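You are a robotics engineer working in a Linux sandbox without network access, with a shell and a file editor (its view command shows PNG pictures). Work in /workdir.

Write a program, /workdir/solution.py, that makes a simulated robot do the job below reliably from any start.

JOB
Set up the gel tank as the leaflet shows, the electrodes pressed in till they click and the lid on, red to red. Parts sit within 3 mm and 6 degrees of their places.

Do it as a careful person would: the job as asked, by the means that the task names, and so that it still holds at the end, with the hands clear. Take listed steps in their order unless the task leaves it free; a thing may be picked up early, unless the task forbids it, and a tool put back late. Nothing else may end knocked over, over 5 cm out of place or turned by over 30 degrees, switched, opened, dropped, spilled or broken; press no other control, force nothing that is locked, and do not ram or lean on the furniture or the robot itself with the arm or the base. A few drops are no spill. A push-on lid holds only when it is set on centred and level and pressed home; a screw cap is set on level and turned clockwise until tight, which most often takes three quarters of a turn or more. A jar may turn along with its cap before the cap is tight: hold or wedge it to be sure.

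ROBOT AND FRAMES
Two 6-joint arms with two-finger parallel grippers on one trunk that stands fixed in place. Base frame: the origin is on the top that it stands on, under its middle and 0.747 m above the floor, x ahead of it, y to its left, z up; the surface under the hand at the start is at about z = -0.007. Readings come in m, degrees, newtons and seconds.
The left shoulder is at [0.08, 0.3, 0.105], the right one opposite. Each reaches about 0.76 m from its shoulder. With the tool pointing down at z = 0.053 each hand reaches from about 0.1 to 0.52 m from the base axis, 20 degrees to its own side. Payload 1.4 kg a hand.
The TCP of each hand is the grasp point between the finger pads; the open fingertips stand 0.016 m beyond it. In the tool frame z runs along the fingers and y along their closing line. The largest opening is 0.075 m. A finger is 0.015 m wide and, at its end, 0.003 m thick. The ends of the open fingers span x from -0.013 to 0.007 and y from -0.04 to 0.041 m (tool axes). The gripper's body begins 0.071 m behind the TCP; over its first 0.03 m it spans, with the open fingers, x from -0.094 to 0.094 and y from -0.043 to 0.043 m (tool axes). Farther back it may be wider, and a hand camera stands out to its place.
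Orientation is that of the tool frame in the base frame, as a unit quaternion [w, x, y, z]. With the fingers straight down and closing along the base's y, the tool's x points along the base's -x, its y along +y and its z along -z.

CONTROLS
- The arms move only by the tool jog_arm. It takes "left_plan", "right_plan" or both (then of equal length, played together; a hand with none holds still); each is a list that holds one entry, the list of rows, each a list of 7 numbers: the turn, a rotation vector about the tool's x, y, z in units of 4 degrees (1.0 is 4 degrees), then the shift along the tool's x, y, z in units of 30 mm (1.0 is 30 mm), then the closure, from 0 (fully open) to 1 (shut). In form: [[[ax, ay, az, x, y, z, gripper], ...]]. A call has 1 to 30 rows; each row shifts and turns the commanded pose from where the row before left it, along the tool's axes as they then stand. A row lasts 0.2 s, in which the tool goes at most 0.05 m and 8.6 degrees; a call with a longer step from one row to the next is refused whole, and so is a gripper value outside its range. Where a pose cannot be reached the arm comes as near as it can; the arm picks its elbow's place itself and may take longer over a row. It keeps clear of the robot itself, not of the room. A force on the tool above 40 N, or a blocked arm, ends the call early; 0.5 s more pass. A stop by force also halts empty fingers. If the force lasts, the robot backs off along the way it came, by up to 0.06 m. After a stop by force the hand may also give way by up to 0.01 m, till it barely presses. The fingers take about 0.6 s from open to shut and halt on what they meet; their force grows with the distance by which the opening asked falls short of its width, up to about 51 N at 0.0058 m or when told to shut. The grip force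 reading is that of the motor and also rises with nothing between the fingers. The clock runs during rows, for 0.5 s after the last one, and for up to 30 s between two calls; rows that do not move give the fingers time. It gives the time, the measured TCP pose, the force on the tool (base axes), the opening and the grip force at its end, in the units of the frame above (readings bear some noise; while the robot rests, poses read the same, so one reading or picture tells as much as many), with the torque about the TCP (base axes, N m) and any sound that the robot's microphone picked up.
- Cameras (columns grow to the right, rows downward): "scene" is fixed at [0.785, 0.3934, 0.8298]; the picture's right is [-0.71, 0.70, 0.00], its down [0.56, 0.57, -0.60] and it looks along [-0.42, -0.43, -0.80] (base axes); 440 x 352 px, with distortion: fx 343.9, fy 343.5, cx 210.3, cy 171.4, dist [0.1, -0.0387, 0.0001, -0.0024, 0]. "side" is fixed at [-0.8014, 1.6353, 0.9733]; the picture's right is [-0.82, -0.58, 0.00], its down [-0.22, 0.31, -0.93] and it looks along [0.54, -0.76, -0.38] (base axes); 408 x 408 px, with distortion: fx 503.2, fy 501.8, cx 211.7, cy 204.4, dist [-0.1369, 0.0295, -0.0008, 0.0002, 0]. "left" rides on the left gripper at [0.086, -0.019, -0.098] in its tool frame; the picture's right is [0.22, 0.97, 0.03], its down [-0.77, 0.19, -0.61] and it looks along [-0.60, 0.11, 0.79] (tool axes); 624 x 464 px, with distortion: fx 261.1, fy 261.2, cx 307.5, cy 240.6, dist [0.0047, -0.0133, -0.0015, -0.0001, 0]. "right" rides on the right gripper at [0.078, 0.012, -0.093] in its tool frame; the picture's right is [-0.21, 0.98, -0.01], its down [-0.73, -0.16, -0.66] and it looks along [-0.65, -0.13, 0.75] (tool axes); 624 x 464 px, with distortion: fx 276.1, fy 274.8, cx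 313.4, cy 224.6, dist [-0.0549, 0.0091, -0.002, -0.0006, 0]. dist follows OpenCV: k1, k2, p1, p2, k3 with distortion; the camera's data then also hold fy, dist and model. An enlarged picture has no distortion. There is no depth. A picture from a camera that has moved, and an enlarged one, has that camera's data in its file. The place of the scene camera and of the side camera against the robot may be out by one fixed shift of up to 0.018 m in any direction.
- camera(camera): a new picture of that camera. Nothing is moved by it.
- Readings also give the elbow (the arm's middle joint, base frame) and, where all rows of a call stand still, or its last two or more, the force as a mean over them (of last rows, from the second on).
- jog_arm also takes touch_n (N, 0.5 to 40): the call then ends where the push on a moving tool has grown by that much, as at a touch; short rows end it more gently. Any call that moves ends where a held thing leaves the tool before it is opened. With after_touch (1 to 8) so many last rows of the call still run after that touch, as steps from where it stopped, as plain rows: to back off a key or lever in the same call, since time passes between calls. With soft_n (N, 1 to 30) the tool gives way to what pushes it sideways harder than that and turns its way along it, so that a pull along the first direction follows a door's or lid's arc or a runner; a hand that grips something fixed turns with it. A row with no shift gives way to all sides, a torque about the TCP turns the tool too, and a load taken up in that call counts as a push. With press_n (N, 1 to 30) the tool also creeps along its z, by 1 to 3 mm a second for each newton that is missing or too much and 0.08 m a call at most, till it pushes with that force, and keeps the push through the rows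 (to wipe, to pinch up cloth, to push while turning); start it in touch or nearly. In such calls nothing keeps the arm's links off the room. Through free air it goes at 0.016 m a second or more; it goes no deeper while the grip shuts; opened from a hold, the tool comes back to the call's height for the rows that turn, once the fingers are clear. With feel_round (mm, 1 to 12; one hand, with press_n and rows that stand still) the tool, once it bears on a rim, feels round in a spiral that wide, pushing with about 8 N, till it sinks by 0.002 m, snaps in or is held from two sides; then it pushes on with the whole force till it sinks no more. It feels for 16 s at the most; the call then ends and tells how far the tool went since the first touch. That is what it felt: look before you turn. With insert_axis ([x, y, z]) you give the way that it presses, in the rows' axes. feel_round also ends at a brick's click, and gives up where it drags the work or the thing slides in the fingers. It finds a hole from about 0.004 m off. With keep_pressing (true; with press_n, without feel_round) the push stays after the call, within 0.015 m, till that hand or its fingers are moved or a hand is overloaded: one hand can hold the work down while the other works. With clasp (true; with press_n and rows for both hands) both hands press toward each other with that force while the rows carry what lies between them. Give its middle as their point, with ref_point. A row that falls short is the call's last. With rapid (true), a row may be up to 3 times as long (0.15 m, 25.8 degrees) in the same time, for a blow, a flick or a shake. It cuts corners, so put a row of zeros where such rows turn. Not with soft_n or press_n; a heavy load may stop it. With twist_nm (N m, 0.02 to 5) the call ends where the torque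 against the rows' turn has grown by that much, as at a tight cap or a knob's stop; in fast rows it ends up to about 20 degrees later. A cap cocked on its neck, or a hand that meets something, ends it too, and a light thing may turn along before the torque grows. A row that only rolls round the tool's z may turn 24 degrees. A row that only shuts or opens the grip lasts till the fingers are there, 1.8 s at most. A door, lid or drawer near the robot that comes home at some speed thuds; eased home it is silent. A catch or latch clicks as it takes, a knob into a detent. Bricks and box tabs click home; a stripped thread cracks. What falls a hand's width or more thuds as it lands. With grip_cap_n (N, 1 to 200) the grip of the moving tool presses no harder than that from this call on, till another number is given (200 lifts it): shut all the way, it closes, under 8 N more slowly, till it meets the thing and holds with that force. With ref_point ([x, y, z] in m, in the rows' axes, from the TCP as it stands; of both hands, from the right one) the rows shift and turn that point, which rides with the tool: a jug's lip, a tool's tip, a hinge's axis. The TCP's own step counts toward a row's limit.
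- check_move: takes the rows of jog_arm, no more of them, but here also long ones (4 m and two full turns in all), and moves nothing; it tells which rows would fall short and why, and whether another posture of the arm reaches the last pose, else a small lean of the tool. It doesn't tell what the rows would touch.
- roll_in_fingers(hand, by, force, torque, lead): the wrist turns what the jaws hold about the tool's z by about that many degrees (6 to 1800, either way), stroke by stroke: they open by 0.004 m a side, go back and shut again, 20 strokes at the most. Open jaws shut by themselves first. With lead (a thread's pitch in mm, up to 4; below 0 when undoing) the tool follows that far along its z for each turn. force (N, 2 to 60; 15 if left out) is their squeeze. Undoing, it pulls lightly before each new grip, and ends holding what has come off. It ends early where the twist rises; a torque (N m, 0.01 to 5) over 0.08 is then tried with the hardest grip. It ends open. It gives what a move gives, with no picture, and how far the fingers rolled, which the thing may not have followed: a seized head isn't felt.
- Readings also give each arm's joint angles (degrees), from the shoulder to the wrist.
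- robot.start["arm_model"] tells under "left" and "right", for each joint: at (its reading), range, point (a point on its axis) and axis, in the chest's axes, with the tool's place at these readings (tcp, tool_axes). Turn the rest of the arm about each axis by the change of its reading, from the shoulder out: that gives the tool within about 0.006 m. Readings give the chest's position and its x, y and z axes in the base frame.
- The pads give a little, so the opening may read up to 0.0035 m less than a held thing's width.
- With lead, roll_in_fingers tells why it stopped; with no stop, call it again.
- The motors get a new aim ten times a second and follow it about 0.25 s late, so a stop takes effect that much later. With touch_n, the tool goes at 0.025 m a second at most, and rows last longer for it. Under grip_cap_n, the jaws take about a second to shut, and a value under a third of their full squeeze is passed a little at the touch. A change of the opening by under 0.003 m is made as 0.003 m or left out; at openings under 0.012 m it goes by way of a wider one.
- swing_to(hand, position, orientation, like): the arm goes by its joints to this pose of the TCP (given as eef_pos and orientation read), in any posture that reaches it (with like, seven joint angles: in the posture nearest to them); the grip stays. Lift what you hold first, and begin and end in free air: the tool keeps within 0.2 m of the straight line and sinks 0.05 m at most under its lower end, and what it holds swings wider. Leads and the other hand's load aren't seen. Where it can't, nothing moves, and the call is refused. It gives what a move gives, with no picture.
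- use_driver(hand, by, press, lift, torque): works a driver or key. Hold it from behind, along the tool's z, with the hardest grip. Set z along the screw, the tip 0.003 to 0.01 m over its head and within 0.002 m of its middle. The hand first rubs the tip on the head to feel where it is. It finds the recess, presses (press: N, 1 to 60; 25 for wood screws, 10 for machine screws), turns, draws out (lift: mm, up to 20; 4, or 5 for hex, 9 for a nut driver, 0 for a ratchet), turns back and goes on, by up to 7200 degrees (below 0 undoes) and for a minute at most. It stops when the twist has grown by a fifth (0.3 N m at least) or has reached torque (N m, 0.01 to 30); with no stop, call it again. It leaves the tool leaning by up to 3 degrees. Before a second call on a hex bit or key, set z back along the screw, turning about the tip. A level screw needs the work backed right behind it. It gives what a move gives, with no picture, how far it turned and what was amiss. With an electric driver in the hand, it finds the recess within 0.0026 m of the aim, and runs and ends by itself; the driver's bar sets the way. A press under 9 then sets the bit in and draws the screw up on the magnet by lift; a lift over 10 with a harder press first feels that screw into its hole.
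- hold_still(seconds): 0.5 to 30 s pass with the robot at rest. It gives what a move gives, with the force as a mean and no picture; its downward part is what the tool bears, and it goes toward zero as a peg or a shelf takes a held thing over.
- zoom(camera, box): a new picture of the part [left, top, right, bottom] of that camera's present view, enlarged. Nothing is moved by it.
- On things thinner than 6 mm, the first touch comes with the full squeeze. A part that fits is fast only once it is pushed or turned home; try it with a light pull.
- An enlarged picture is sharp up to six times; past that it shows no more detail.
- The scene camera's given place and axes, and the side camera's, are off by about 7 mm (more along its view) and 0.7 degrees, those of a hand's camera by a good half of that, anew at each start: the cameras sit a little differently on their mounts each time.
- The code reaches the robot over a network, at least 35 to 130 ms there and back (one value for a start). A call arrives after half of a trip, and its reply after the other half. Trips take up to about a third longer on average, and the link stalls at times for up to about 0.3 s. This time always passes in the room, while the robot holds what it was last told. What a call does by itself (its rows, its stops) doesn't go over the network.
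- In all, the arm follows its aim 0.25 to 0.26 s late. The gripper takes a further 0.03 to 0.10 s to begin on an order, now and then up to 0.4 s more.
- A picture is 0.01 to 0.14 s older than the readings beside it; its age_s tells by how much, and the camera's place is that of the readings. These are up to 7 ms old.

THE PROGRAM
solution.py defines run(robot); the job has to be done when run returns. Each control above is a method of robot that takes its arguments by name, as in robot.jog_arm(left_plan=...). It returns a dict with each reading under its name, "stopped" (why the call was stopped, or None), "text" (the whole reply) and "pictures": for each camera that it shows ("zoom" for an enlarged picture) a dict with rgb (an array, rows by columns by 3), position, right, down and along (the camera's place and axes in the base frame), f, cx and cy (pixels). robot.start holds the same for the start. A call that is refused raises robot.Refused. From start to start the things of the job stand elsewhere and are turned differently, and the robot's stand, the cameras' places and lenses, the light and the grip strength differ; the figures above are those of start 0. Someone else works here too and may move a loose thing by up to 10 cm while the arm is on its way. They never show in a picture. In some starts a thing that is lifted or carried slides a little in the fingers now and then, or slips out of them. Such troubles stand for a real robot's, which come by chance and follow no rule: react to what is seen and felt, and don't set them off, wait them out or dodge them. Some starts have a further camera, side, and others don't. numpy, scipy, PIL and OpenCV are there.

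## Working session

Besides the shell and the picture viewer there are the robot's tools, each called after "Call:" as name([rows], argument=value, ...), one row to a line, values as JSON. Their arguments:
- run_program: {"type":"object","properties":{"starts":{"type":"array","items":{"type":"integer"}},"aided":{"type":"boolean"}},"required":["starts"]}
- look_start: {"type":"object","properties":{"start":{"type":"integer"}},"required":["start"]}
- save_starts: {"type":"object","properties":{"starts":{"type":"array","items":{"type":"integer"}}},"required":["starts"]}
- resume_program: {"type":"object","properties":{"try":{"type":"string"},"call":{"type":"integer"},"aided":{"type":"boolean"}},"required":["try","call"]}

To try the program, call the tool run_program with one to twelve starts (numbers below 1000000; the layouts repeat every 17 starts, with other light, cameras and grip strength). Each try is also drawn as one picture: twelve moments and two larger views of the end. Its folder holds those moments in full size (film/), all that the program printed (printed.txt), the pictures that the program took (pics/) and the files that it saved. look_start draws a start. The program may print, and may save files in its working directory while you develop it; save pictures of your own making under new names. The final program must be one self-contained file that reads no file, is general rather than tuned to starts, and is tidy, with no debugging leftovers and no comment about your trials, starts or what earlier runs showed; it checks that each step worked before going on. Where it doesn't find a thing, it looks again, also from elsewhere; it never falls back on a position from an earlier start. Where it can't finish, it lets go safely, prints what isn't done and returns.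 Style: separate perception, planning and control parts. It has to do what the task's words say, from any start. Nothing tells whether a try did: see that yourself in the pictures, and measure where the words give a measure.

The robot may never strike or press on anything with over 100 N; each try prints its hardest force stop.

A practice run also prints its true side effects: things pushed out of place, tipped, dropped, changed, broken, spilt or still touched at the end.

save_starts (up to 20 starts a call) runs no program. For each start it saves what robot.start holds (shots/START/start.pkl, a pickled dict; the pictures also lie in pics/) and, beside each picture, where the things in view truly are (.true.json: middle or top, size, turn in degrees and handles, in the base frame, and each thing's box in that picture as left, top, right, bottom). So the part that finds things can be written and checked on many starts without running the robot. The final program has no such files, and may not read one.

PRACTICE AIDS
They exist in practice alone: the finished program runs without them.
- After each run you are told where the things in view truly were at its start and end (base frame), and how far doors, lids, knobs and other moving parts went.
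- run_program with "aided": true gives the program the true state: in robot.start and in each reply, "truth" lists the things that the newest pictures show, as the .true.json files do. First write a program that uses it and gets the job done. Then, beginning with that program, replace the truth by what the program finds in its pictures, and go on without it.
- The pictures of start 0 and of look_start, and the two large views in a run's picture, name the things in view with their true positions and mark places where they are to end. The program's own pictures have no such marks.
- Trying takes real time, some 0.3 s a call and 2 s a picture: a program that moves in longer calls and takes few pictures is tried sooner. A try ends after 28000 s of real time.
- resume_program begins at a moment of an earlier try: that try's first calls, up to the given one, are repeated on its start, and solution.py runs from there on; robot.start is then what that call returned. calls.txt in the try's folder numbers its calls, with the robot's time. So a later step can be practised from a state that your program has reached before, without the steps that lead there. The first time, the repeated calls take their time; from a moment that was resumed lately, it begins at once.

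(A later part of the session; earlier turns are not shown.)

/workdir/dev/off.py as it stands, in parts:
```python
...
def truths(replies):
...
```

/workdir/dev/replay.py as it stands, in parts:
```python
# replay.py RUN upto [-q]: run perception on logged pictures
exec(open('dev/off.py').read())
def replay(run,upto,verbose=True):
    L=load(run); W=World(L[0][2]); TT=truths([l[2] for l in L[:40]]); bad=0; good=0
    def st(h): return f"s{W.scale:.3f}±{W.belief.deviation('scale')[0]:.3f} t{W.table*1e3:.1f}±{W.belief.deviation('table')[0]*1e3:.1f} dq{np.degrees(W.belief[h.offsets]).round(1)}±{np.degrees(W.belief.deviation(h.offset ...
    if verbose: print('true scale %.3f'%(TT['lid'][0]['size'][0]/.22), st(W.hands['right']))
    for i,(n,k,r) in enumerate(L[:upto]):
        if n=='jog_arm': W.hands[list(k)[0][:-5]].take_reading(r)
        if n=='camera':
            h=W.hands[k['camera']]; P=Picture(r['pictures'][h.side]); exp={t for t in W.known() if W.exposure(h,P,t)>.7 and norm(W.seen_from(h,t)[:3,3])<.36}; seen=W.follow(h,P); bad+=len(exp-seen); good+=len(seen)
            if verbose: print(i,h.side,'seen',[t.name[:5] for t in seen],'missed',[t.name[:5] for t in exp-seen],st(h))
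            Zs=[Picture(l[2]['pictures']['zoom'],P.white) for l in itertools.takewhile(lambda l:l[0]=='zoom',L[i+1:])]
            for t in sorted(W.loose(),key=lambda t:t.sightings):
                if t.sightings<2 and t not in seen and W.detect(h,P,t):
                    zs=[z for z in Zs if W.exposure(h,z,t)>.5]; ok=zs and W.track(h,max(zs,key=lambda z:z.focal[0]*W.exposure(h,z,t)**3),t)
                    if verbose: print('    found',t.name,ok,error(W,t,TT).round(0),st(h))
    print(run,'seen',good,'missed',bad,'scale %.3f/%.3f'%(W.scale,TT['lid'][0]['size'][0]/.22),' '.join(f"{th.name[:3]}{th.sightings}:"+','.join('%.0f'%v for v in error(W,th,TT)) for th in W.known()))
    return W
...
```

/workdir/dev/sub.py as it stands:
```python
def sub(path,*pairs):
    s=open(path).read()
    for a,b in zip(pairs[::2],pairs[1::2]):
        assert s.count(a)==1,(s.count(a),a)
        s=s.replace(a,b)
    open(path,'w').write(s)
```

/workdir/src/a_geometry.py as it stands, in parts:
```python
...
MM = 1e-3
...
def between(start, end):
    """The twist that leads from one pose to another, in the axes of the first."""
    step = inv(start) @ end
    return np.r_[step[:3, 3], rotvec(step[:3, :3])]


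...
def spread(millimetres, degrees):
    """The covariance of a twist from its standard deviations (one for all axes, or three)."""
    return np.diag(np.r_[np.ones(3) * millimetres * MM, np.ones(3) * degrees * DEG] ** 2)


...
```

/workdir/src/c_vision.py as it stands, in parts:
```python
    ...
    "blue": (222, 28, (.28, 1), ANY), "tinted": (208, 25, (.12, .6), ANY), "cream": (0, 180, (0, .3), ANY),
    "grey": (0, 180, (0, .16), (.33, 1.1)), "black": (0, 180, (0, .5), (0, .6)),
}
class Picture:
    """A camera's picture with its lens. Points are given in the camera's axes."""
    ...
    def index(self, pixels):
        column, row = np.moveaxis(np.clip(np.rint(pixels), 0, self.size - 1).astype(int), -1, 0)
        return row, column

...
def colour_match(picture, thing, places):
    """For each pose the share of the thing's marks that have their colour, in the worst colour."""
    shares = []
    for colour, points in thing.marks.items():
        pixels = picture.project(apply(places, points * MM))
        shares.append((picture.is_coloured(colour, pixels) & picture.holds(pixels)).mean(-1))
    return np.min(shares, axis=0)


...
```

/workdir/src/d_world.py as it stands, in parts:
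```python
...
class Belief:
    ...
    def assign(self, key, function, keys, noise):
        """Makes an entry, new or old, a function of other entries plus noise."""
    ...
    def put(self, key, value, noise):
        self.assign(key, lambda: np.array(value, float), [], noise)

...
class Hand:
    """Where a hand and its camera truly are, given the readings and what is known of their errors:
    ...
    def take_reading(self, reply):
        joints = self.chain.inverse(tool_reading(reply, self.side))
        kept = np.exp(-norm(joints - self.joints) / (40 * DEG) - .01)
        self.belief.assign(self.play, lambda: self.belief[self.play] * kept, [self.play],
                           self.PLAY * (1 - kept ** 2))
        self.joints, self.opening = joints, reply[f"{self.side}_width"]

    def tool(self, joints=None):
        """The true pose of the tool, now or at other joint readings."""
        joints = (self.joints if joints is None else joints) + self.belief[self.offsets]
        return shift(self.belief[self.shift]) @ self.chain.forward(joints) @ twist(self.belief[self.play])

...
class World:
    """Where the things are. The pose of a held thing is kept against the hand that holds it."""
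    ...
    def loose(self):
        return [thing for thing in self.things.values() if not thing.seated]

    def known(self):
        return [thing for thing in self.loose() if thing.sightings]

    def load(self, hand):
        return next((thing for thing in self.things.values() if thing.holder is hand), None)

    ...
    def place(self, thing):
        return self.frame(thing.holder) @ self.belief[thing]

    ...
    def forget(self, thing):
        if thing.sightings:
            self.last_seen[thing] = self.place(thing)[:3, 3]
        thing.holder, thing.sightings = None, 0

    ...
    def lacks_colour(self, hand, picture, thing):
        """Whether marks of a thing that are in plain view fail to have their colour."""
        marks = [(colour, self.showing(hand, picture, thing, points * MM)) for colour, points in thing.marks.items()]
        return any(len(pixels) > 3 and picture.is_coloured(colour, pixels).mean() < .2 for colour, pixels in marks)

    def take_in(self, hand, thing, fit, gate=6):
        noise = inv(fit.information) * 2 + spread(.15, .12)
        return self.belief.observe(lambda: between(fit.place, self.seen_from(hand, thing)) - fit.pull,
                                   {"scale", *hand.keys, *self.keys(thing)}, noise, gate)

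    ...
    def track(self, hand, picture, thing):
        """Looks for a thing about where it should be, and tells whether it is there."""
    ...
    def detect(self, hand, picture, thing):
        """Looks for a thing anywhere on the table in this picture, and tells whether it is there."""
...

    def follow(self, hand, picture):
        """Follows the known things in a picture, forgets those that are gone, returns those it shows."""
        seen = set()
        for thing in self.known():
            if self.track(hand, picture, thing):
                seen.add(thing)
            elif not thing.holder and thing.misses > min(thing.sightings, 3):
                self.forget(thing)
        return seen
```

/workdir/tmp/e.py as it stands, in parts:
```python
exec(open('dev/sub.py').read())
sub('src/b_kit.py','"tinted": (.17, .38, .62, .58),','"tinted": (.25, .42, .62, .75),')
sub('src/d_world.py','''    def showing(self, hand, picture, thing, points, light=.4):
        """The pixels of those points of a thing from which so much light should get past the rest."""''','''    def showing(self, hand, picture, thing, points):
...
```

View /workdir/tmp/m.png

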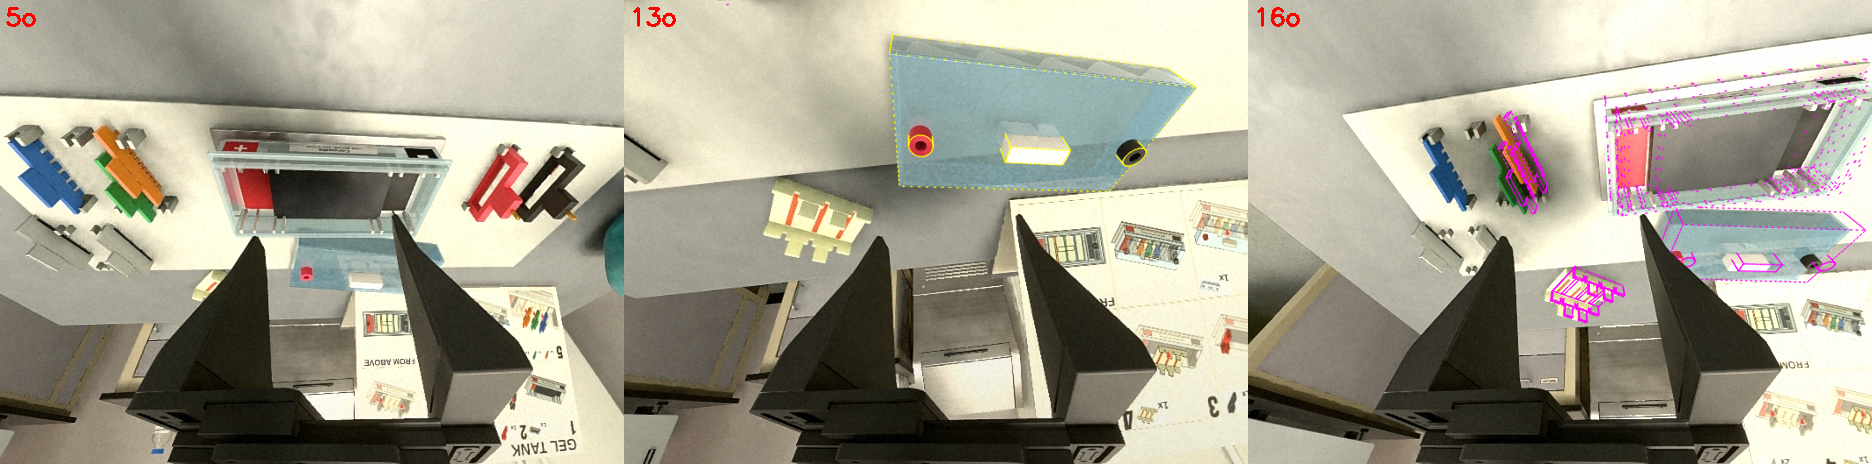

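```bash
cd /workdir; export OMP_NUM_THREADS=1; python3 - <<'EOF'
exec(open('dev/sub.py').read())
s=open('src/d_world.py').read()
a=s.index('    def follow(')
s=s[:a]+'''    def follow(self, hand, picture):
        """Follows the known things in a picture, forgets those that are gone, returns those it shows.
        If most of them are amiss at once, it is the belief as a whole that is too sure of itself."""
        misses = {thing: thing.misses for thing in self.known()}
        seen = {thing for thing in misses if self.track(hand, picture, thing)}
        missed = [thing for thing in misses if thing.misses > misses[thing]]
        if len(missed) > max(2, len(seen)):
            self.belief.covariance *= 6
            seen |= {thing for thing in missed if self.track(hand, picture, thing)}
        for thing in missed:
            if not thing.holder and thing.misses > min(thing.sightings, 3):
                self.forget(thing)
        return seen
'''
open('src/d_world.py','w').write(s)
sub('src/c_vision.py','(.33, 1.1))','(.33, 9))')
sub('src/d_world.py','''for colour, points in thing.marks.items()]
        return any(''','''
                 for colour, points in thing.marks.items() if colour != "grey"]
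        return any(''','points * MM)) \n','points * MM))\n',
'fail to have their colour."""','fail to have their colour. Grey is\n        left out, as bare metal may look anything from black to white."""')
EOF
python3 dev/replay.py '013_start34' 0 -q | cut -c1-230
python3 - <<'EOF'
exec(open('dev/sub.py').read())
sub('src/d_world.py','''        noise = inv(fit.information) * 2 + spread(.15, .12)
''','''        """Corrects the belief by a fit. The farther off a thing is, the less its distance counts."""
        ray = fit.place[:3, 3] @ fit.place[:3, :3]
        farness = max(1, norm(ray) / .2) ** 2
        noise = inv(fit.information) * 2 + spread(.15 * farness, .12 * farness)
        noise[:3, :3] += np.outer(ray, ray) * (.1 * ray @ ray) ** 2
''')
EOF
python3 dev/replay.py '013_start3[4-7]' 0 -q >tmp/a.txt & python3 dev/replay.py '013_start[34][5689]' 0 -q >tmp/b.txt; wait; sort -u tmp/a.txt tmp/b.txt | cut -c1-230
```

```text
013_start34 seen 31 missed 0 scale 0.913/0.936 tan4:-1,2,5,0 tra2:-6,7,8,0 lid6:-5,1,7,1 red2:-2,-3,6,0 bla2:-2,-4,7,1 blu5:1,7,6,1 gre5:0,5,6,0 ora3:-0,6,7,1 fir6:-0,9,6,1 sec6:-2,8,7,0
013_start34 seen 29 missed 1 scale 0.918/0.936 tan4:-1,1,4,0 tra3:-8,4,9,0 lid6:-6,0,7,1 red2:-2,-3,5,0 bla2:-1,-4,5,1 blu4:1,4,4,0 gre4:1,4,4,0 ora3:0,4,5,1 fir5:-0,6,4,0 sec6:-2,5,5,0
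013_start35 seen 21 missed 2 scale 0.956/0.955 tan5:1,-0,-2,0 tra6:1,-1,-1,-0 lid4:2,1,-1,1 red2:1,2,-2,-0 bla2:1,2,-2,0 blu3:2,-2,-2,0 gre3:2,-1,-1,0 ora2:2,-1,-1,0 fir2:3,-1,-1,0 sec2:2,1,-0,1
013_start36 seen 26 missed 2 scale 0.956/0.955 tan4:1,1,-1,-0 tra7:2,1,-2,-0 lid2:0,3,0,1 red2:1,2,1,0 bla2:0,2,0,-0 blu4:2,1,-0,0 gre3:2,1,0,-0 ora2:1,1,0,0 fir5:3,1,-2,-0 sec5:3,-1,-3,1
013_start37 seen 29 missed 0 scale 1.000/1.000 tan3:2,-0,-3,-1 tra4:3,-3,-2,0 lid3:4,1,-1,-0 red2:2,1,-1,-0 bla2:2,2,-1,-0 blu6:1,-2,-1,-1 gre4:1,-1,-0,1 ora3:1,-2,-1,-0 fir6:2,-2,-2,0 sec6:2,-2,-1,-1
013_start38 seen 38 missed 2 scale 0.988/0.986 tan6:3,1,-3,-1 tra8:1,-1,-2,0 lid4:5,1,-0,0 red3:4,1,0,-1 bla2:4,2,1,-0 blu5:1,-2,-2,-1 gre6:1,-1,-2,0 ora4:2,-1,-2,-1 fir6:1,-2,-3,-1 sec4:1,-2,-2,-0
013_start39 seen 47 missed 4 scale 0.949/0.945 tan8:1,0,-2,-0 tra8:1,0,-1,-0 lid4:1,2,-0,0 red3:0,2,0,0 bla3:1,2,0,-0 blu6:1,-1,-1,-0 gre8:1,-1,-1,-0 ora6:1,-1,-1,-0 fir9:2,-2,-2,0
013_start45 seen 32 missed 2 scale 0.956/0.955 tan5:1,-0,-2,0 tra8:1,-1,-2,0 lid2:1,1,-1,0 red4:1,1,0,0 bla2:1,2,0,0 blu3:1,-1,-0,0 gre3:0,-0,1,0 ora2:0,-0,0,0 fir7:2,-1,-2,1 sec6:1,-1,-2,0
013_start46 seen 31 missed 3 scale 0.973/0.973 tan6:0,0,0,-1 tra7:0,0,1,-0 lid3:0,0,1,-0 red2:1,1,2,-0 bla2:1,1,2,-0 blu6:0,-0,1,-0 gre2:1,-0,2,-0 ora3:1,0,1,0 fir6:0,-0,1,0 sec4:2,-1,1,-1
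```

```bash
cd /workdir; export OMP_NUM_THREADS=1; python3 dev/replay.py 013_start34 44 | grep -v found | sed -E "s/seen \[.*missed/missed/" | cut -c1-200; sed -i "s/        if n=='camera':/        if n=='camera' and str(i) not in os.environ.get('SKIP','').split():/" dev/replay.py; for k in 13 5 "5 13"; do echo skip $k; SKIP="$k" python3 dev/replay.py 013_start34 44 | grep -oE "^[0-9]+ |s0\.[0-9]+|dq\[[^]]*\]" | tr '\n' ' ' | tr -s ' '; echo; done
```

```text
true scale 0.936 s0.970±0.040 t0.0±7.0 dq[0. 0. 0. 0. 0. 0.]±[3.5 2.5 2.5] m[ 5.5 -4.  -0.2]
5 right missed [] s0.970±0.040 t0.0±7.0 dq[0. 0. 0. 0. 0. 0.]±[3.5 2.5 2.5] m[ 5.5 -4.  -0.2]
13 right missed [] s0.903±0.011 t7.0±3.6 dq[-0.   0.1 -0.1 -6.5 -0.4 -2.6]±[0.8 0.4 0.5] m[ 5.4 -4.  -0.2]
16 right missed [] s0.919±0.008 t3.8±2.9 dq[-0.1 -0.1  0.1 -6.5 -1.  -3.2]±[0.7 0.3 0.3] m[ 5.5 -4.2 -0.2]
22 right missed [] s0.918±0.006 t4.3±2.8 dq[-0.1 -0.1  0.1 -6.3 -1.  -3. ]±[0.7 0.3 0.3] m[ 5.4 -4.5 -0.2]
26 right missed [] s0.922±0.005 t4.2±2.6 dq[-0.1 -0.2  0.1 -6.4 -1.2 -2.8]±[0.7 0.2 0.3] m[ 5.6 -4.6 -0.1]
29 right missed [] s0.920±0.005 t4.3±2.6 dq[-0.1 -0.2  0.2 -6.3 -1.1 -2.6]±[0.7 0.2 0.3] m[ 5.5 -4.8 -0.1]
31 right missed [] s0.921±0.005 t4.2±2.6 dq[-0.1 -0.3  0.2 -6.4 -1.  -2.6]±[0.7 0.2 0.3] m[ 5.6 -4.8 -0.1]
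33 right missed ['first'] s0.921±0.005 t4.2±2.6 dq[-0.1 -0.3  0.2 -6.3 -1.  -2.5]±[0.7 0.2 0.3] m[ 5.6 -4.8 -0.1]
36 left missed [] s0.918±0.004 t5.1±2.0 dq[ 0.3 -0.  -0.  -0.8  2.2 -0.9]±[0.7 0.4 0.7] m[3.1 2.2 1.9]
38 left missed [] s0.918±0.004 t5.1±2.0 dq[ 0.3 -0.  -0.  -0.8  2.2 -0.9]±[0.7 0.4 0.7] m[3.1 2.2 1.9]
41 right missed ['tank'] s0.924±0.004 t3.6±2.0 dq[-0.2 -0.   0.9 -7.1 -1.1 -2.3]±[0.6 0.2 0.2] m[ 5.8 -5.  -0. ]
013_start34 seen 35 missed 2 scale 0.924/0.936 tan4:-1,2,3,0 tra3:-7,4,7,0 lid7:-5,1,5,1 red3:-1,-1,4,0 bla3:-1,-1,4,1 blu4:2,3,2,0 gre5:1,3,3,0 ora3:1,3,3,1 fir6:1,4,2,0 sec7:-1,4,4,0
skip 13
s0.970 dq[0. 0. 0. 0. 0. 0.] 5 s0.970 dq[0. 0. 0. 0. 0. 0.] s0.942 dq[ 0. -0.1 -0.2 -6.3 -0. 0.2] s0.941 dq[ 0. -0.1 -0.2 -6.3 -0. 0.1] s0.942 dq[ 0. -0.1 -0.2 -6.3 -0. 0.1] s0.941 dq[ 0. -0.1 -0.2 -6.3 -0. -0. ] s0.941 dq[ 0. -0.1 -0.2 -6.3 -0.1 -0.1] s0.941 dq[ 0. -0.1 -0.2 -6.3 -0.1 -0.2] 16 s0.946 dq[ 0. -0.1 -0.2 -6.3 -0.3 -0.9] s0.947 dq[ 0.1 -0.1 -0.2 -6.4 -0.4 -0.9] s0.946 dq[ 0.1 -0.1 -0.2 -6.4 -0.4 -1. ] 22 s0.920 dq[ 0. 0. -0. -6.6 -0.4 -1.4] s0.920 dq[ 0. 0. -0. -6.6 -0.4 -1.4] s0.921 dq[ 0. 0. -0. -6.6 -0.4 -1.4] 26 s0.923 dq[-0. -0.1 0.1 -6.5 -0.6 -1.8] 29 s0.924 dq[-0. -0.1 0.1 -6.5 -0.6 -1.8] 31 s0.925 dq[-0. -0.2 0.2 -6.6 -0.6 -1.9] 33 s0.923 dq[-0. -0.1 0.3 -6.5 -0.6 -1.9] 36 s0.921 dq[ 0.2 -0.1 -0. -1. 2.3 -1.4] 38 s0.921 dq[ 0.2 -0.1 -0. -1. 2.3 -1.4] 41 s0.928 dq[-0. 0.1 0.6 -7. -0.8 -1.8] 
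skip 5
s0.970 dq[0. 0. 0. 0. 0. 0.] 13 s0.970 dq[0. 0. 0. 0. 0. 0.] s0.947 dq[-0. -0.1 -0.1 -4.6 0.5 0. ] 16 s0.947 dq[-0. -0.1 -0.1 -4.6 0.5 0. ] s0.943 dq[-0. -0.1 -0.2 -6.7 -0.2 0.2] s0.943 dq[-0. -0.1 -0.2 -6.7 -0.2 0.2] s0.945 dq[ 0. -0.1 -0.2 -6.7 -0.3 -0.3] s0.944 dq[ 0. -0.1 -0.2 -6.7 -0.4 -0.4] s0.942 dq[ 0. -0.1 -0.2 -6.7 -0.4 -0.5] 22 s0.923 dq[ 0.1 -0.1 -0.1 -6.5 -0.5 -2.7] s0.923 dq[ 0.1 -0.1 -0.1 -6.5 -0.5 -2.8] 26 s0.927 dq[ 0.1 -0. -0.1 -6.6 -0.7 -2.6] s0.927 dq[ 0.1 -0. -0.1 -6.6 -0.7 -2.6] 29 s0.925 dq[ 0.1 -0.1 -0.1 -6.5 -0.6 -2.4] 31 s0.926 dq[ 0.1 -0.2 -0. -6.5 -0.7 -2.4] 33 s0.925 dq[ 0.1 -0.2 0. -6.4 -0.7 -2.3] 36 s0.924 dq[ 0.3 -0. -0. -0.8 2.2 -1.1] s0.924 dq[ 0.3 -0. -0. -0.8 2.2 -1.1] s0.924 dq[ 0.3 -0. -0. -0.8 2.2 -1.1] 38 s0.928 dq[ 0.5 -0.4 -0.3 0.3 1.7 -0.6] 41 s0.930 dq[ 0.2 0.2 0.7 -7.2 -0.8 -2.1] 
skip 5 13
s0.970 dq[0. 0. 0. 0. 0. 0.] 16 s0.970 dq[0. 0. 0. 0. 0. 0.] s0.941 dq[-0. -0.1 -0.2 -6.7 -0.2 0.3] s0.942 dq[ 0. -0.1 -0.2 -6.7 -0.4 -0.2] s0.941 dq[ 0. -0.1 -0.2 -6.7 -0.4 -0.3] s0.939 dq[ 0. -0.1 -0.2 -6.7 -0.4 -0.4] 22 s0.914 dq[ 0. 0. -0.2 -6.9 -0.5 -1.6] s0.914 dq[-0. 0. -0.2 -6.9 -0.5 -1.5] s0.914 dq[-0. 0. -0.2 -6.9 -0.4 -1.6] s0.915 dq[-0. 0.1 -0.2 -6.9 -0.5 -1.6] 26 s0.921 dq[-0. -0.2 -0. -6.6 -0.7 -2.1] s0.921 dq[-0. -0.1 -0. -6.6 -0.7 -2.1] 29 s0.923 dq[-0.1 -0.1 -0. -6.7 -0.7 -2.1] 31 s0.925 dq[-0.1 -0.2 0. -6.6 -0.7 -2.2] 33 s0.923 dq[-0. -0.2 0.1 -6.5 -0.7 -2.1] 36 s0.922 dq[ 0.2 0. -0. -0.9 2.4 -1.3] s0.922 dq[ 0.2 0. -0. -0.9 2.4 -1.3] s0.922 dq[ 0.2 0. -0. -0.9 2.4 -1.3] 38 s0.922 dq[ 0.2 0. -0. -0.9 2.4 -1.3] 41 s0.927 dq[-0.1 -0. 0.5 -6.8 -0.8 -1.9] 
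```

```bash
cd /workdir; export OMP_NUM_THREADS=1; cat > tmp/play.py <<'EOF'
import sys; __name__='x'
exec(open('dev/replay.py').read())
Hand.PLAY=spread(3,.8)
run=sys.argv[1]; L=load(run); TT=truths([l[2] for l in L[:40]]); W=World(L[0][2]); W.belief.put('scale',[TT['lid'][0]['size'][0]/.22],np.eye(1)*1e-6); out=[]
for i,(n,k,r) in enumerate(L[:int(sys.argv[2])]):
    if n=='jog_arm':
        h=W.hands[list(k)[0][:-5]]; q0=h.joints; h.take_reading(r)
    if n=='camera':
        h=W.hands[k['camera']]; P=Picture(r['pictures'][h.side]); seen=W.follow(h,P)
        for t in W.loose():
            if not t.sightings: W.detect(h,P,t)
        if h.side=='right':
            W.belief.assign(('v',i),h.tool,h.keys,spread(.01,.01)); out.append((i,h.joints,len(seen),np.sign(h.joints-q0)))
h=W.hands['right']; W.belief.mean[h.play]=np.zeros(6); print(np.degrees(W.belief[h.offsets]).round(1))
for i,q,n,d in out:
    T=h.tool(q); e=np.kron(np.eye(2),T[:3,:3])@between(T,W.belief[('v',i)])*([1e3]*3+[57.3]*3)
    print(i,n,T[:3,3].round(2),np.degrees(q).round(0),d,e.round(1))
EOF
python3 tmp/play.py 013_start34 48; python3 tmp/play.py 013_start38 40
```

```text
[-0.1  0.3  0.3 -7.1 -0.5 -1.8]
5 0 [ 0.25 -0.08  0.15] [43.  8. 92. 78. 90. 20.] [ 1.  1.  1. -1.  1.  1.] [-1.9 -0.7  0.9  0.1 -0.2 -0.1]
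13 1 [ 0.42 -0.06  0.14] [31. 41. 46. 84. 89. 15.] [-1.  1. -1.  1. -1. -1.] [ 8.9 -0.8 -2.5 -0.4 -0.  -0.3]
16 4 [ 0.29 -0.19  0.15] [21.  9. 89. 85. 90. 10.] [-1. -1.  1.  1.  1. -1.] [-1.6  1.1  1.3  0.1 -0.3  0.1]
22 5 [ 0.41 -0.2   0.16] [14. 27. 64. 84. 90.  8.] [-1.  1. -1. -1.  1. -1.] [ 1.6  0.5 -0.5 -0.  -0.2  0. ]
26 8 [ 0.3  -0.33  0.15] [-5.  6. 93. 85. 91. -0.] [-1. -1.  1.  1.  1. -1.] [-1.7  0.8  0.2 -0.  -0.7  0.1]
29 3 [ 0.41 -0.33  0.15] [-3. 26. 67. 84. 91.  1.] [ 1.  1. -1. -1.  1.  1.] [-0.2 -0.1 -0.5 -0.2 -0.6 -0.3]
31 4 [ 0.3  -0.46  0.15] [-28.  14.  84.  84.  91. -10.] [-1. -1.  1.  1. -1. -1.] [-1.7  0.2  1.1 -0.4 -0.4  0.2]
33 2 [ 0.41 -0.46  0.15] [-21.  32.  58.  84.  92.  -7.] [ 1.  1. -1.  1.  1.  1.] [ 2.9 -2.  -2.2  0.7 -0.   0.3]
41 8 [0.26 0.07 0.12] [ 60.  32.  63.  79. 105.  53.] [ 1.  1. -1. -1.  1.  1.] [-2.5 -0.8 -0.2 -0.4 -0.  -0.1]
46 5 [0.26 0.12 0.08] [ 62.  45.  53.  79. 106.  56.] [ 1.  1. -1.  1.  1.  1.] [-3.3 -0.5 -1.4 -0.4 -0.2  0.1]
[ 0.1 -0.  -0.1 -1.6  1.  -0.9]
5 0 [ 0.25 -0.09  0.14] [44.  8. 92. 78. 90. 20.] [1. 1. 1. 1. 1. 1.] [-0.  -0.6 -0.5 -0.6 -0.4 -0.2]
13 3 [ 0.4  -0.11  0.15] [26. 32. 59. 83. 88. 13.] [-1.  1. -1.  1. -1. -1.] [-0.8  0.3 -0.4 -0.6 -0.2  0. ]
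16 4 [ 0.29 -0.24  0.14] [12.  3. 98. 81. 88.  5.] [-1. -1.  1. -1.  1. -1.] [ 0.   0.9  0.4 -0.2 -0.2  0.1]
20 6 [ 0.4  -0.25  0.14] [ 8. 26. 69. 84. 89.  4.] [-1.  1. -1.  1.  1. -1.] [ 0.   1.   0.2 -0.3 -0.2  0.2]
24 6 [ 0.29 -0.37  0.14] [-17.   4.  98.  80.  89.  -7.] [-1. -1.  1. -1. -1. -1.] [ 0.2  0.2  0.   0.  -0.3 -0. ]
26 4 [ 0.4  -0.37  0.14] [-12.  27.  66.  85.  89.  -5.] [ 1.  1. -1.  1.  1.  1.] [ 0.5 -2.3 -1.7  0.8 -0.2  0.1]
28 6 [ 0.28 -0.5   0.14] [-39.  17.  81.  83.  89. -17.] [-1. -1.  1. -1. -1. -1.] [ 1.5 -0.9 -0.4  0.4 -0.3  0.2]
30 3 [ 0.4  -0.5   0.14] [-29.  34.  56.  84.  90. -12.] [ 1.  1. -1.  1.  1.  1.] [-0.3 -0.5  1.2  0.  -0.1 -0.1]
```

```bash
cd /workdir && ls && wc -l src/*.py && cat build.sh && cat src/e_leaflet.py && cat src/g_control.py
```

```text
__pycache__
build.sh
dev
mont.py
pics
runs
shots
solution.py
src
start0
tmp
tr.sh
  149 src/a_geometry.py
  237 src/b_kit.py
  328 src/c_vision.py
  379 src/d_world.py
   28 src/e_leaflet.py
  285 src/f_planning.py
  389 src/g_control.py
 1795 total
#!/bin/sh
# ./build.sh [final]
cd /workdir; cat src/*.py > solution.py
[ "$1" = final ] || cat dev/trace.py dev/logger.py >> solution.py
python3 -m py_compile solution.py


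# ==================================================================================================
# Perception: the leaflet
# ==================================================================================================

def patches(picture, colour):
    """The middles and areas of the patches of one colour."""
    mask = picture.is_coloured(colour) & (picture.hsv[..., 1] > .4)
    mask = cv2.morphologyEx(mask.astype(np.uint8), cv2.MORPH_CLOSE, np.ones((3, 3)))
    _, _, stats, middles = cv2.connectedComponentsWithStats(mask)
    return [(middle, area) for middle, area in zip(middles[1:], stats[1:, cv2.CC_STAT_AREA]) if area > 40]


def comb_order(world, hand, picture):
    """The combs' colours from the tank's black end, which the leaflet draws on the left, to its red
    end; None if the picture doesn't show the three drawn combs close together in a row."""
    boxes = [world.box(hand, picture, thing) for thing in world.known() if set(thing.marks) & set(TEETH)]
    largest, order = 0, None
    for trio in itertools.product(*(patches(picture, colour) for colour in TEETH)):
        middles, areas = map(np.array, zip(*trio))
        ranks = np.argsort(-bearing(picture.rays(middles) @ hand.camera()[:3, :3].T))
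        first, second = np.diff(middles[ranks], axis=0) / np.sqrt(areas.mean())
        in_a_row = norm(first - second) < .45 and 1.2 < norm(first + second) < 4
        real = any(((middles > low) & (middles < high)).all(1).any() for low, high in boxes)
        if in_a_row and not real and areas.min() > max(largest, areas.max() / 2.5):
            largest, order = areas.min(), [list(TEETH)[rank] for rank in ranks]
    return order


# ==================================================================================================
# Control
# ==================================================================================================

class Arm:
    """Moves one arm to true poses. The command is led beyond the joints' friction in the way that
    each has to turn; whatever else keeps the joints off their command is learnt as a bias."""

    FRICTION = np.radians([.22, .22, .28, .2, .25, .25])
    STIFFNESS = np.array([80, 80, 80, 10, 10, 10])
    WIDEST = 75 * MM

    def __init__(self, robot, hand):
        self.robot, self.hand = robot, hand
        self.aim = hand.joints
        self.lead, self.bias = np.zeros(6), np.zeros(6)
        self.opening = self.WIDEST
        self.reply = robot.start
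        self.clicked = False

    def _rows(self, aims):
        closure = np.clip(1 - self.opening / self.WIDEST, 0, 1)
        rows, at = [], self.hand.chain.forward(self.aim)
        for aim in aims:
            for tool in straight_line(at, self.hand.chain.forward(aim), 45 * MM, 8 * DEG):
                step, at = between(at, tool), tool
                rows.append([*step[3:] / (4 * DEG), *step[:3] / (30 * MM), closure])
        return np.array(rows).tolist()

    def _play(self, aims):
        """Commands these joint angles in turn."""
        rows, self.aim = self._rows(aims), aims[-1]
        for first in range(0, len(rows), 30):
            self.reply = self.robot.jog_arm(**{f"{self.hand.side}_plan": [rows[first:first + 30]]})
            self.hand.take_reading(self.reply)
            self.clicked |= any(sound in str(self.reply.get("heard")) for sound in ("snap", "click"))
            if self.reply["stopped"]:
                self.aim = self.hand.joints
                raise Setback(self.reply["stopped"])

    def follow(self, poses, touching=False):
        aims, at = [], self.hand.joints
        for joints in map(self.hand.joints_for, poses):
            self.lead = np.clip(self.lead + 3 * (joints - at), -self.FRICTION, self.FRICTION)
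            aims.append(joints + self.lead + self.bias)
            at = joints
        self._play(aims + aims[-1:])
        lag = self.aim - self.hand.joints
        self.lead = np.clip(lag - self.bias, -self.FRICTION, self.FRICTION)
        if not touching:
            self.bias = np.clip(lag - self.lead, -3 * DEG, 3 * DEG)
            self.aim = self.hand.joints + self.lead + self.bias

    def glide(self, goal, step=12 * MM, touching=False):
        self.follow(straight_line(self.hand.tool(), goal, step), touching)

    def lower(self, goal):
        """Goes down gently, and tells by how much something kept the tool above the goal."""
        self.glide(goal, 4 * MM, touching=True)
        return self.hand.tool()[2, 3] - goal[2, 3]

    def lift(self, height):
        self.glide(raised(self.hand.tool(), height), 8 * MM)

    def is_at(self, goal, tolerance):
        """Whether the tool is within the tolerance sideways, and nearly so in height and angle."""
        error = between(goal, self.hand.tool())
        sideways = goal[:3, :3] @ (error[:3] + np.cross(error[3:], 30 * MM * Z))
        return norm(sideways * [1, 1, .35]) < tolerance and norm(error[3:]) * 70 * MM < tolerance

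    def settle(self, goal, tolerance=.6 * MM):
        for _ in range(6):
            if self.is_at(goal, tolerance):
                break
            self.glide(goal)
            tolerance *= 1.1

    def set_opening(self, opening):
        self.opening = opening
        self._play([self.aim] * 3)

    def relax(self):
        """Stops pushing on whatever the tool touches."""
        self.lead = np.zeros(6)
        self._play(list(np.linspace(self.aim, self.hand.joints + self.bias, 4)[1:]))

    def press(self, point, force):
        """Pushes straight down at a point of the load, by commanding each joint as far beyond
        where it is as its share of that force takes."""
        hand = self.hand
        held = apply(inv(hand.tool()), point)
        levers = np.array([apply(hand.tool(hand.joints + 1e-6 * joint), held)[2] - point[2] for joint in np.eye(6)])
        aim = hand.joints + self.bias - force * levers * 1e6 / self.STIFFNESS
        aim = np.clip(aim, hand.chain.low + DEG, hand.chain.high - DEG)
        self._play([*np.linspace(self.aim, aim, 6)[1:], aim])


class Watch:
    """Moves the hands about and looks through their cameras."""

    def __init__(self, robot):
        self.robot = robot
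        self.world = World(robot.start)
        self.planner = Planner(self.world)
        self.arms = {hand: Arm(robot, hand) for hand in self.world.hands.values()}
        self.parked = set()
        self.picture = None

    def rise(self):
        """Takes the hands straight up from whatever stands around them at the start."""
        for hand, arm in self.arms.items():
            arm.glide(within_reach(hand, raised(hand.tool(), PARKING_HEIGHT - hand.tool()[2, 3])))

    def park(self, hand):
        if hand not in self.parked:
            self.arms[hand].follow(self.planner.way(hand, self.planner.parking(hand)))
            self.parked.add(hand)

    def travel(self, hand, goal):
        for other in self.arms:
            if other is not hand:
                self.park(other)
        self.parked.discard(hand)
        self.arms[hand].follow(self.planner.way(hand, goal))

    def photograph(self, hand):
        self.picture = Picture(self.robot.camera(camera=hand.side)["pictures"][hand.side])
        return self.picture

    def look(self, hand):
        """Takes a picture, follows the known things in it, and seeks those not yet seen twice."""
        world = self.world
        seen = world.follow(hand, self.photograph(hand))
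        for thing in sorted(world.loose(), key=lambda thing: thing.sightings):
            if thing.sightings < 2 and thing not in seen:
                before = world.state(thing)
                if world.detect(hand, self.picture, thing) and self.look_closely(hand, thing):
                    seen.add(thing)
                else:
                    world.restore(thing, before)
        return seen

    def look_closely(self, hand, *things):
        """Enlarges the part of the last picture that shows these things; returns those it finds."""
        world, whole = self.world, self.picture
        boxes = np.concatenate([world.box(hand, whole, thing) for thing in things])
        low, high = np.clip([boxes.min(0) - 10, boxes.max(0) + 10], 0, whole.size)
        half = np.clip(max((high - low) / whole.size), .25, 1) * whole.size / 2
        middle = np.clip((low + high) / 2, half, whole.size - half)
        box = np.r_[middle - half, middle + half].astype(int).tolist()
        picture = Picture(self.robot.zoom(camera=hand.side, box=box)["pictures"]["zoom"], whole.white)
        return {thing for thing in things if thing.sightings and world.track(hand, picture, thing)}

    def inspect(self, hand, *things):
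        """Looks at things in a whole picture and in an enlarged one; returns all that either shows."""
        return self.look(hand) | self.look_closely(hand, *things)

    def search(self, things, most=None):
        """Looks from one place after another till each of the things has been seen twice."""
        world, first = self.world, things[0]
        near = world.place(first)[:3, 3] if first.sightings else world.last_seen.get(first)
        for hand, tool in itertools.islice(self.planner.lookouts(near), most):
            if all(thing.sightings > 1 for thing in things):
                break
            if world.load(hand) is world.things["lid"]:
                continue
            if not world.load(hand):
                self.arms[hand].opening = Arm.WIDEST
            self.travel(hand, self.planner.aloft(hand, tool))
            self.look(hand)

    def find(self, thing):
        self.search([thing])
        if thing.sightings < 2:
            raise Defeat(f"the {thing.name} is nowhere to be seen")

    def confirm(self, hand, thing, millimetres, degrees):
        """Makes sure that a thing on the table is still about where it was."""
        world = self.world
        before = world.place(thing)
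        world.doubt(thing, millimetres, degrees)
        seen = self.look(hand)
        if not (self.look_closely(hand, thing) or thing in seen and not thing.misses):
            world.forget(thing)
            raise Setback(f"the {thing.name} isn't where it was")
        if norm(world.corners(thing) - world.corners(thing, before), axis=1).max() > 20 * MM:
            raise Setback(f"the {thing.name} has moved")

    def read_leaflet(self):
        for hand, tool in self.planner.reading_poses():
            self.travel(hand, tool)
            order = comb_order(self.world, hand, self.photograph(hand))
            if order:
                return order
        raise Defeat("the leaflet can't be read")


class Assembly(Watch):
    """Carries out the steps, looking before and after each move that matters."""

    TRIES = 8
    # Where to aim next (millimetres along and across the tank) while a part lands on an edge.
    NUDGES = [(0, 0), (1.5, 0), (-1.5, 0), (0, 1.5), (0, -1.5)]

    def __init__(self, robot):
        super().__init__(robot)
        self.tab = None

    def present_grip(self, thing):
        return Grip(thing.holder, inv(self.world.belief[thing]), self.tab)

    def check_hold(self, thing):
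        """Makes sure that the fingers are as far apart as the part's tab is thick."""
        if thing.holder.opening < self.tab.thickness * MM / 3:
            self.world.forget(thing)
            raise Setback("the fingers are empty")

    def find_in_hand(self, thing):
        """Looks how a part lies in the fingers, allowing more and more for its having slid."""
        hand, closing = thing.holder, self.tab.closing
        self.check_hold(thing)
        for slide in (1.5, 6):
            self.world.belief.loosen(thing, spread(slide * (1.1 - closing), slide * (.1 + 1.5 * closing)))
            if thing in self.inspect(hand, thing):
                return
        raise Setback("it can't be made out in the fingers")

    def take(self, thing, grip, attempt):
        world, planner, hand, arm = self.world, self.planner, grip.hand, self.arms[grip.hand]

        def above(height):
            return raised(world.place(thing), height * MM) @ grip.tool
        arm.opening = grip.opening
        self.travel(hand, planner.beside(hand, above(0), attempt))
        self.confirm(hand, thing, 4, 4)
        arm.glide(planner.aloft(hand, above(0)))
        arm.settle(above(28), 1.5 * MM)
        self.confirm(hand, thing, .5, .5)
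        if planner.fit_opening(grip, thing) < -MM:
            raise Setback("there is no room for the fingers")
        arm.opening = grip.opening
        arm.settle(above(grip.tab.depth + 3))
        if arm.lower(above(0)) > 7 * MM:
            raise Setback("the fingers landed on something")
        arm.settle(above(0), MM)
        planner.vacated.setdefault(thing, world.corners(thing))
        arm.set_opening(0)
        if abs(hand.opening + MM - grip.tab.thickness * MM * world.scale) > 2 * MM + .06 * hand.opening:
            arm.set_opening(grip.opening)
            world.forget(thing)
            raise Setback("the fingers missed it")
        self.tab = grip.tab
        world.clamp(thing, hand, grip.tab)
        arm.lift(30 * MM)
        self.find_in_hand(thing)

    def release(self, arm):
        arm.relax()
        arm.set_opening(arm.hand.opening + 9 * MM)

    def put_down(self, thing, place):
        world, hand, arm = self.world, thing.holder, self.arms[thing.holder]

        def above(height):
            return raised(place, height * MM) @ inv(world.belief[thing])
        self.travel(hand, above(25))
        self.find_in_hand(thing)
        arm.settle(above(10), 1.5 * MM)
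        for height in (-4, -8, -12):
            if arm.lower(above(height)) > 3 * MM:
                break
        self.release(arm)
        world.hand_over(thing, None, spread(2, 2))
        arm.lift(30 * MM)

    def line_up(self, step, above):
        """Brings a held part to rest just over its seat, guided by the hand's camera."""
        hand, arm = step.thing.holder, self.arms[step.thing.holder]
        arm.settle(above(step.entry + 5), 1.2 * MM)
        for _ in range(3):
            if step.thing not in self.inspect(hand, step.thing, self.world.tank):
                self.find_in_hand(step.thing)
            if arm.is_at(above(step.entry + 4), .7 * MM):
                break
            arm.settle(above(step.entry + 4))

    def goes_home(self, step, seat, above):
        """Lowers a part into its seat, presses it if it needs that, and tells whether it is home."""
        thing, arm = step.thing, self.arms[step.thing.holder]
        arm.clicked = False
        if step.entry > 15 and arm.lower(above(step.entry - 10)) > 4.5 * MM:
            return False
        arm.lower(above(-3))
        self.check_hold(thing)
        if self.world.place(thing)[2, 3] - seat[2, 3] > step.slack * MM:
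            return False
        for force in step.pushes:
            if not arm.clicked:
                arm.press(self.world.place(thing)[:3, 3], force)
        return arm.clicked or not step.clicks

    def seat(self, step):
        world, planner, thing = self.world, self.planner, step.thing
        hand, arm = thing.holder, self.arms[thing.holder]
        _, turned = planner.best_seat(step, self.present_grip(thing), 0)

        def above(height, nudge=(0, 0)):
            return planner.seat(step, turned) @ shift(np.r_[nudge, height] * MM) @ inv(world.belief[thing])
        self.travel(hand, planner.aloft(hand, shift(step.standoff * MM * X) @ above(step.entry)))
        world.doubt(world.tank, 3, 1.5)
        self.find_in_hand(thing)
        self.confirm(hand, world.tank, .5, .3)
        arm.glide(planner.aloft(hand, above(step.entry)))
        for nudge in self.NUDGES:
            self.line_up(step, partial(above, nudge=nudge))
            home = self.goes_home(step, planner.seat(step, turned), partial(above, nudge=nudge))
            world.doubt(world.tank, 1, .5)
            if home:
                break
            arm.relax()
            arm.lift((above(step.entry + 5) - hand.tool())[2, 3])
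            self.find_in_hand(thing)
        else:
            raise Setback("it doesn't go into its seat")
        self.release(arm)
        world.leave_in_tank(thing, step.seat)
        arm.lift(35 * MM)
        if thing not in self.inspect(hand, thing) and world.lacks_colour(hand, self.picture, thing):
            world.forget(thing)
            raise Setback("it didn't stay in its seat")
        world.join(thing, step.seat)

    def complete(self, step):
        """Brings a part to its seat, by way of the table where one grip won't do."""
        thing, planner = step.thing, self.planner
        for attempt in range(self.TRIES):
            try:
                self.find(self.world.tank)
                if not thing.holder:
                    self.find(thing)
                    grip = planner.next_grip(step)
                    if grip is None:
                        self.world.forget(thing)
                        raise Setback("no arm can take it to its seat from where it seems to be")
                    self.take(thing, grip, attempt)
                grip = self.present_grip(thing)
                if np.isfinite(planner.best_seat(step, grip, 0)[0]):
                    self.seat(step)
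                else:
                    self.put_down(thing, planner.stopover(step, grip))
            except Setback as setback:
                print(f"Trouble with the {thing.name}: {setback}.")
                self.recover(thing)
            if thing.seated:
                return
        raise Defeat(f"the {thing.name} could not be seated")

    def recover(self, thing):
        """After a setback, finds out whether the part is still in the fingers."""
        if thing.holder:
            with suppress(Setback):
                self.arms[thing.holder].relax()
                self.check_hold(thing)

    def withdraw(self, step):
        """Sets down what a hand still holds, and takes both hands clear."""
        for _, hand in itertools.product(range(2), self.arms):
            with suppress(Setback, self.robot.Refused):
                if self.world.load(hand):
                    self.put_down(step.thing, self.planner.stopover(step, self.present_grip(step.thing)))
                self.park(hand)

    def run(self):
        things, step = self.world.things, None
        try:
            self.rise()
            self.search(list(things.values()), most=12)
            for step in assembly_steps(things, self.read_leaflet()):
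                self.complete(step)
        except (Defeat, Setback, self.robot.Refused) as reason:
            missing = [thing.name for thing in self.world.loose() if thing.tabs]
            print(f"Not done, because {reason}. Not in place: {', '.join(missing)}.")
        self.withdraw(step)


def run(robot):
    Assembly(robot).run()
```

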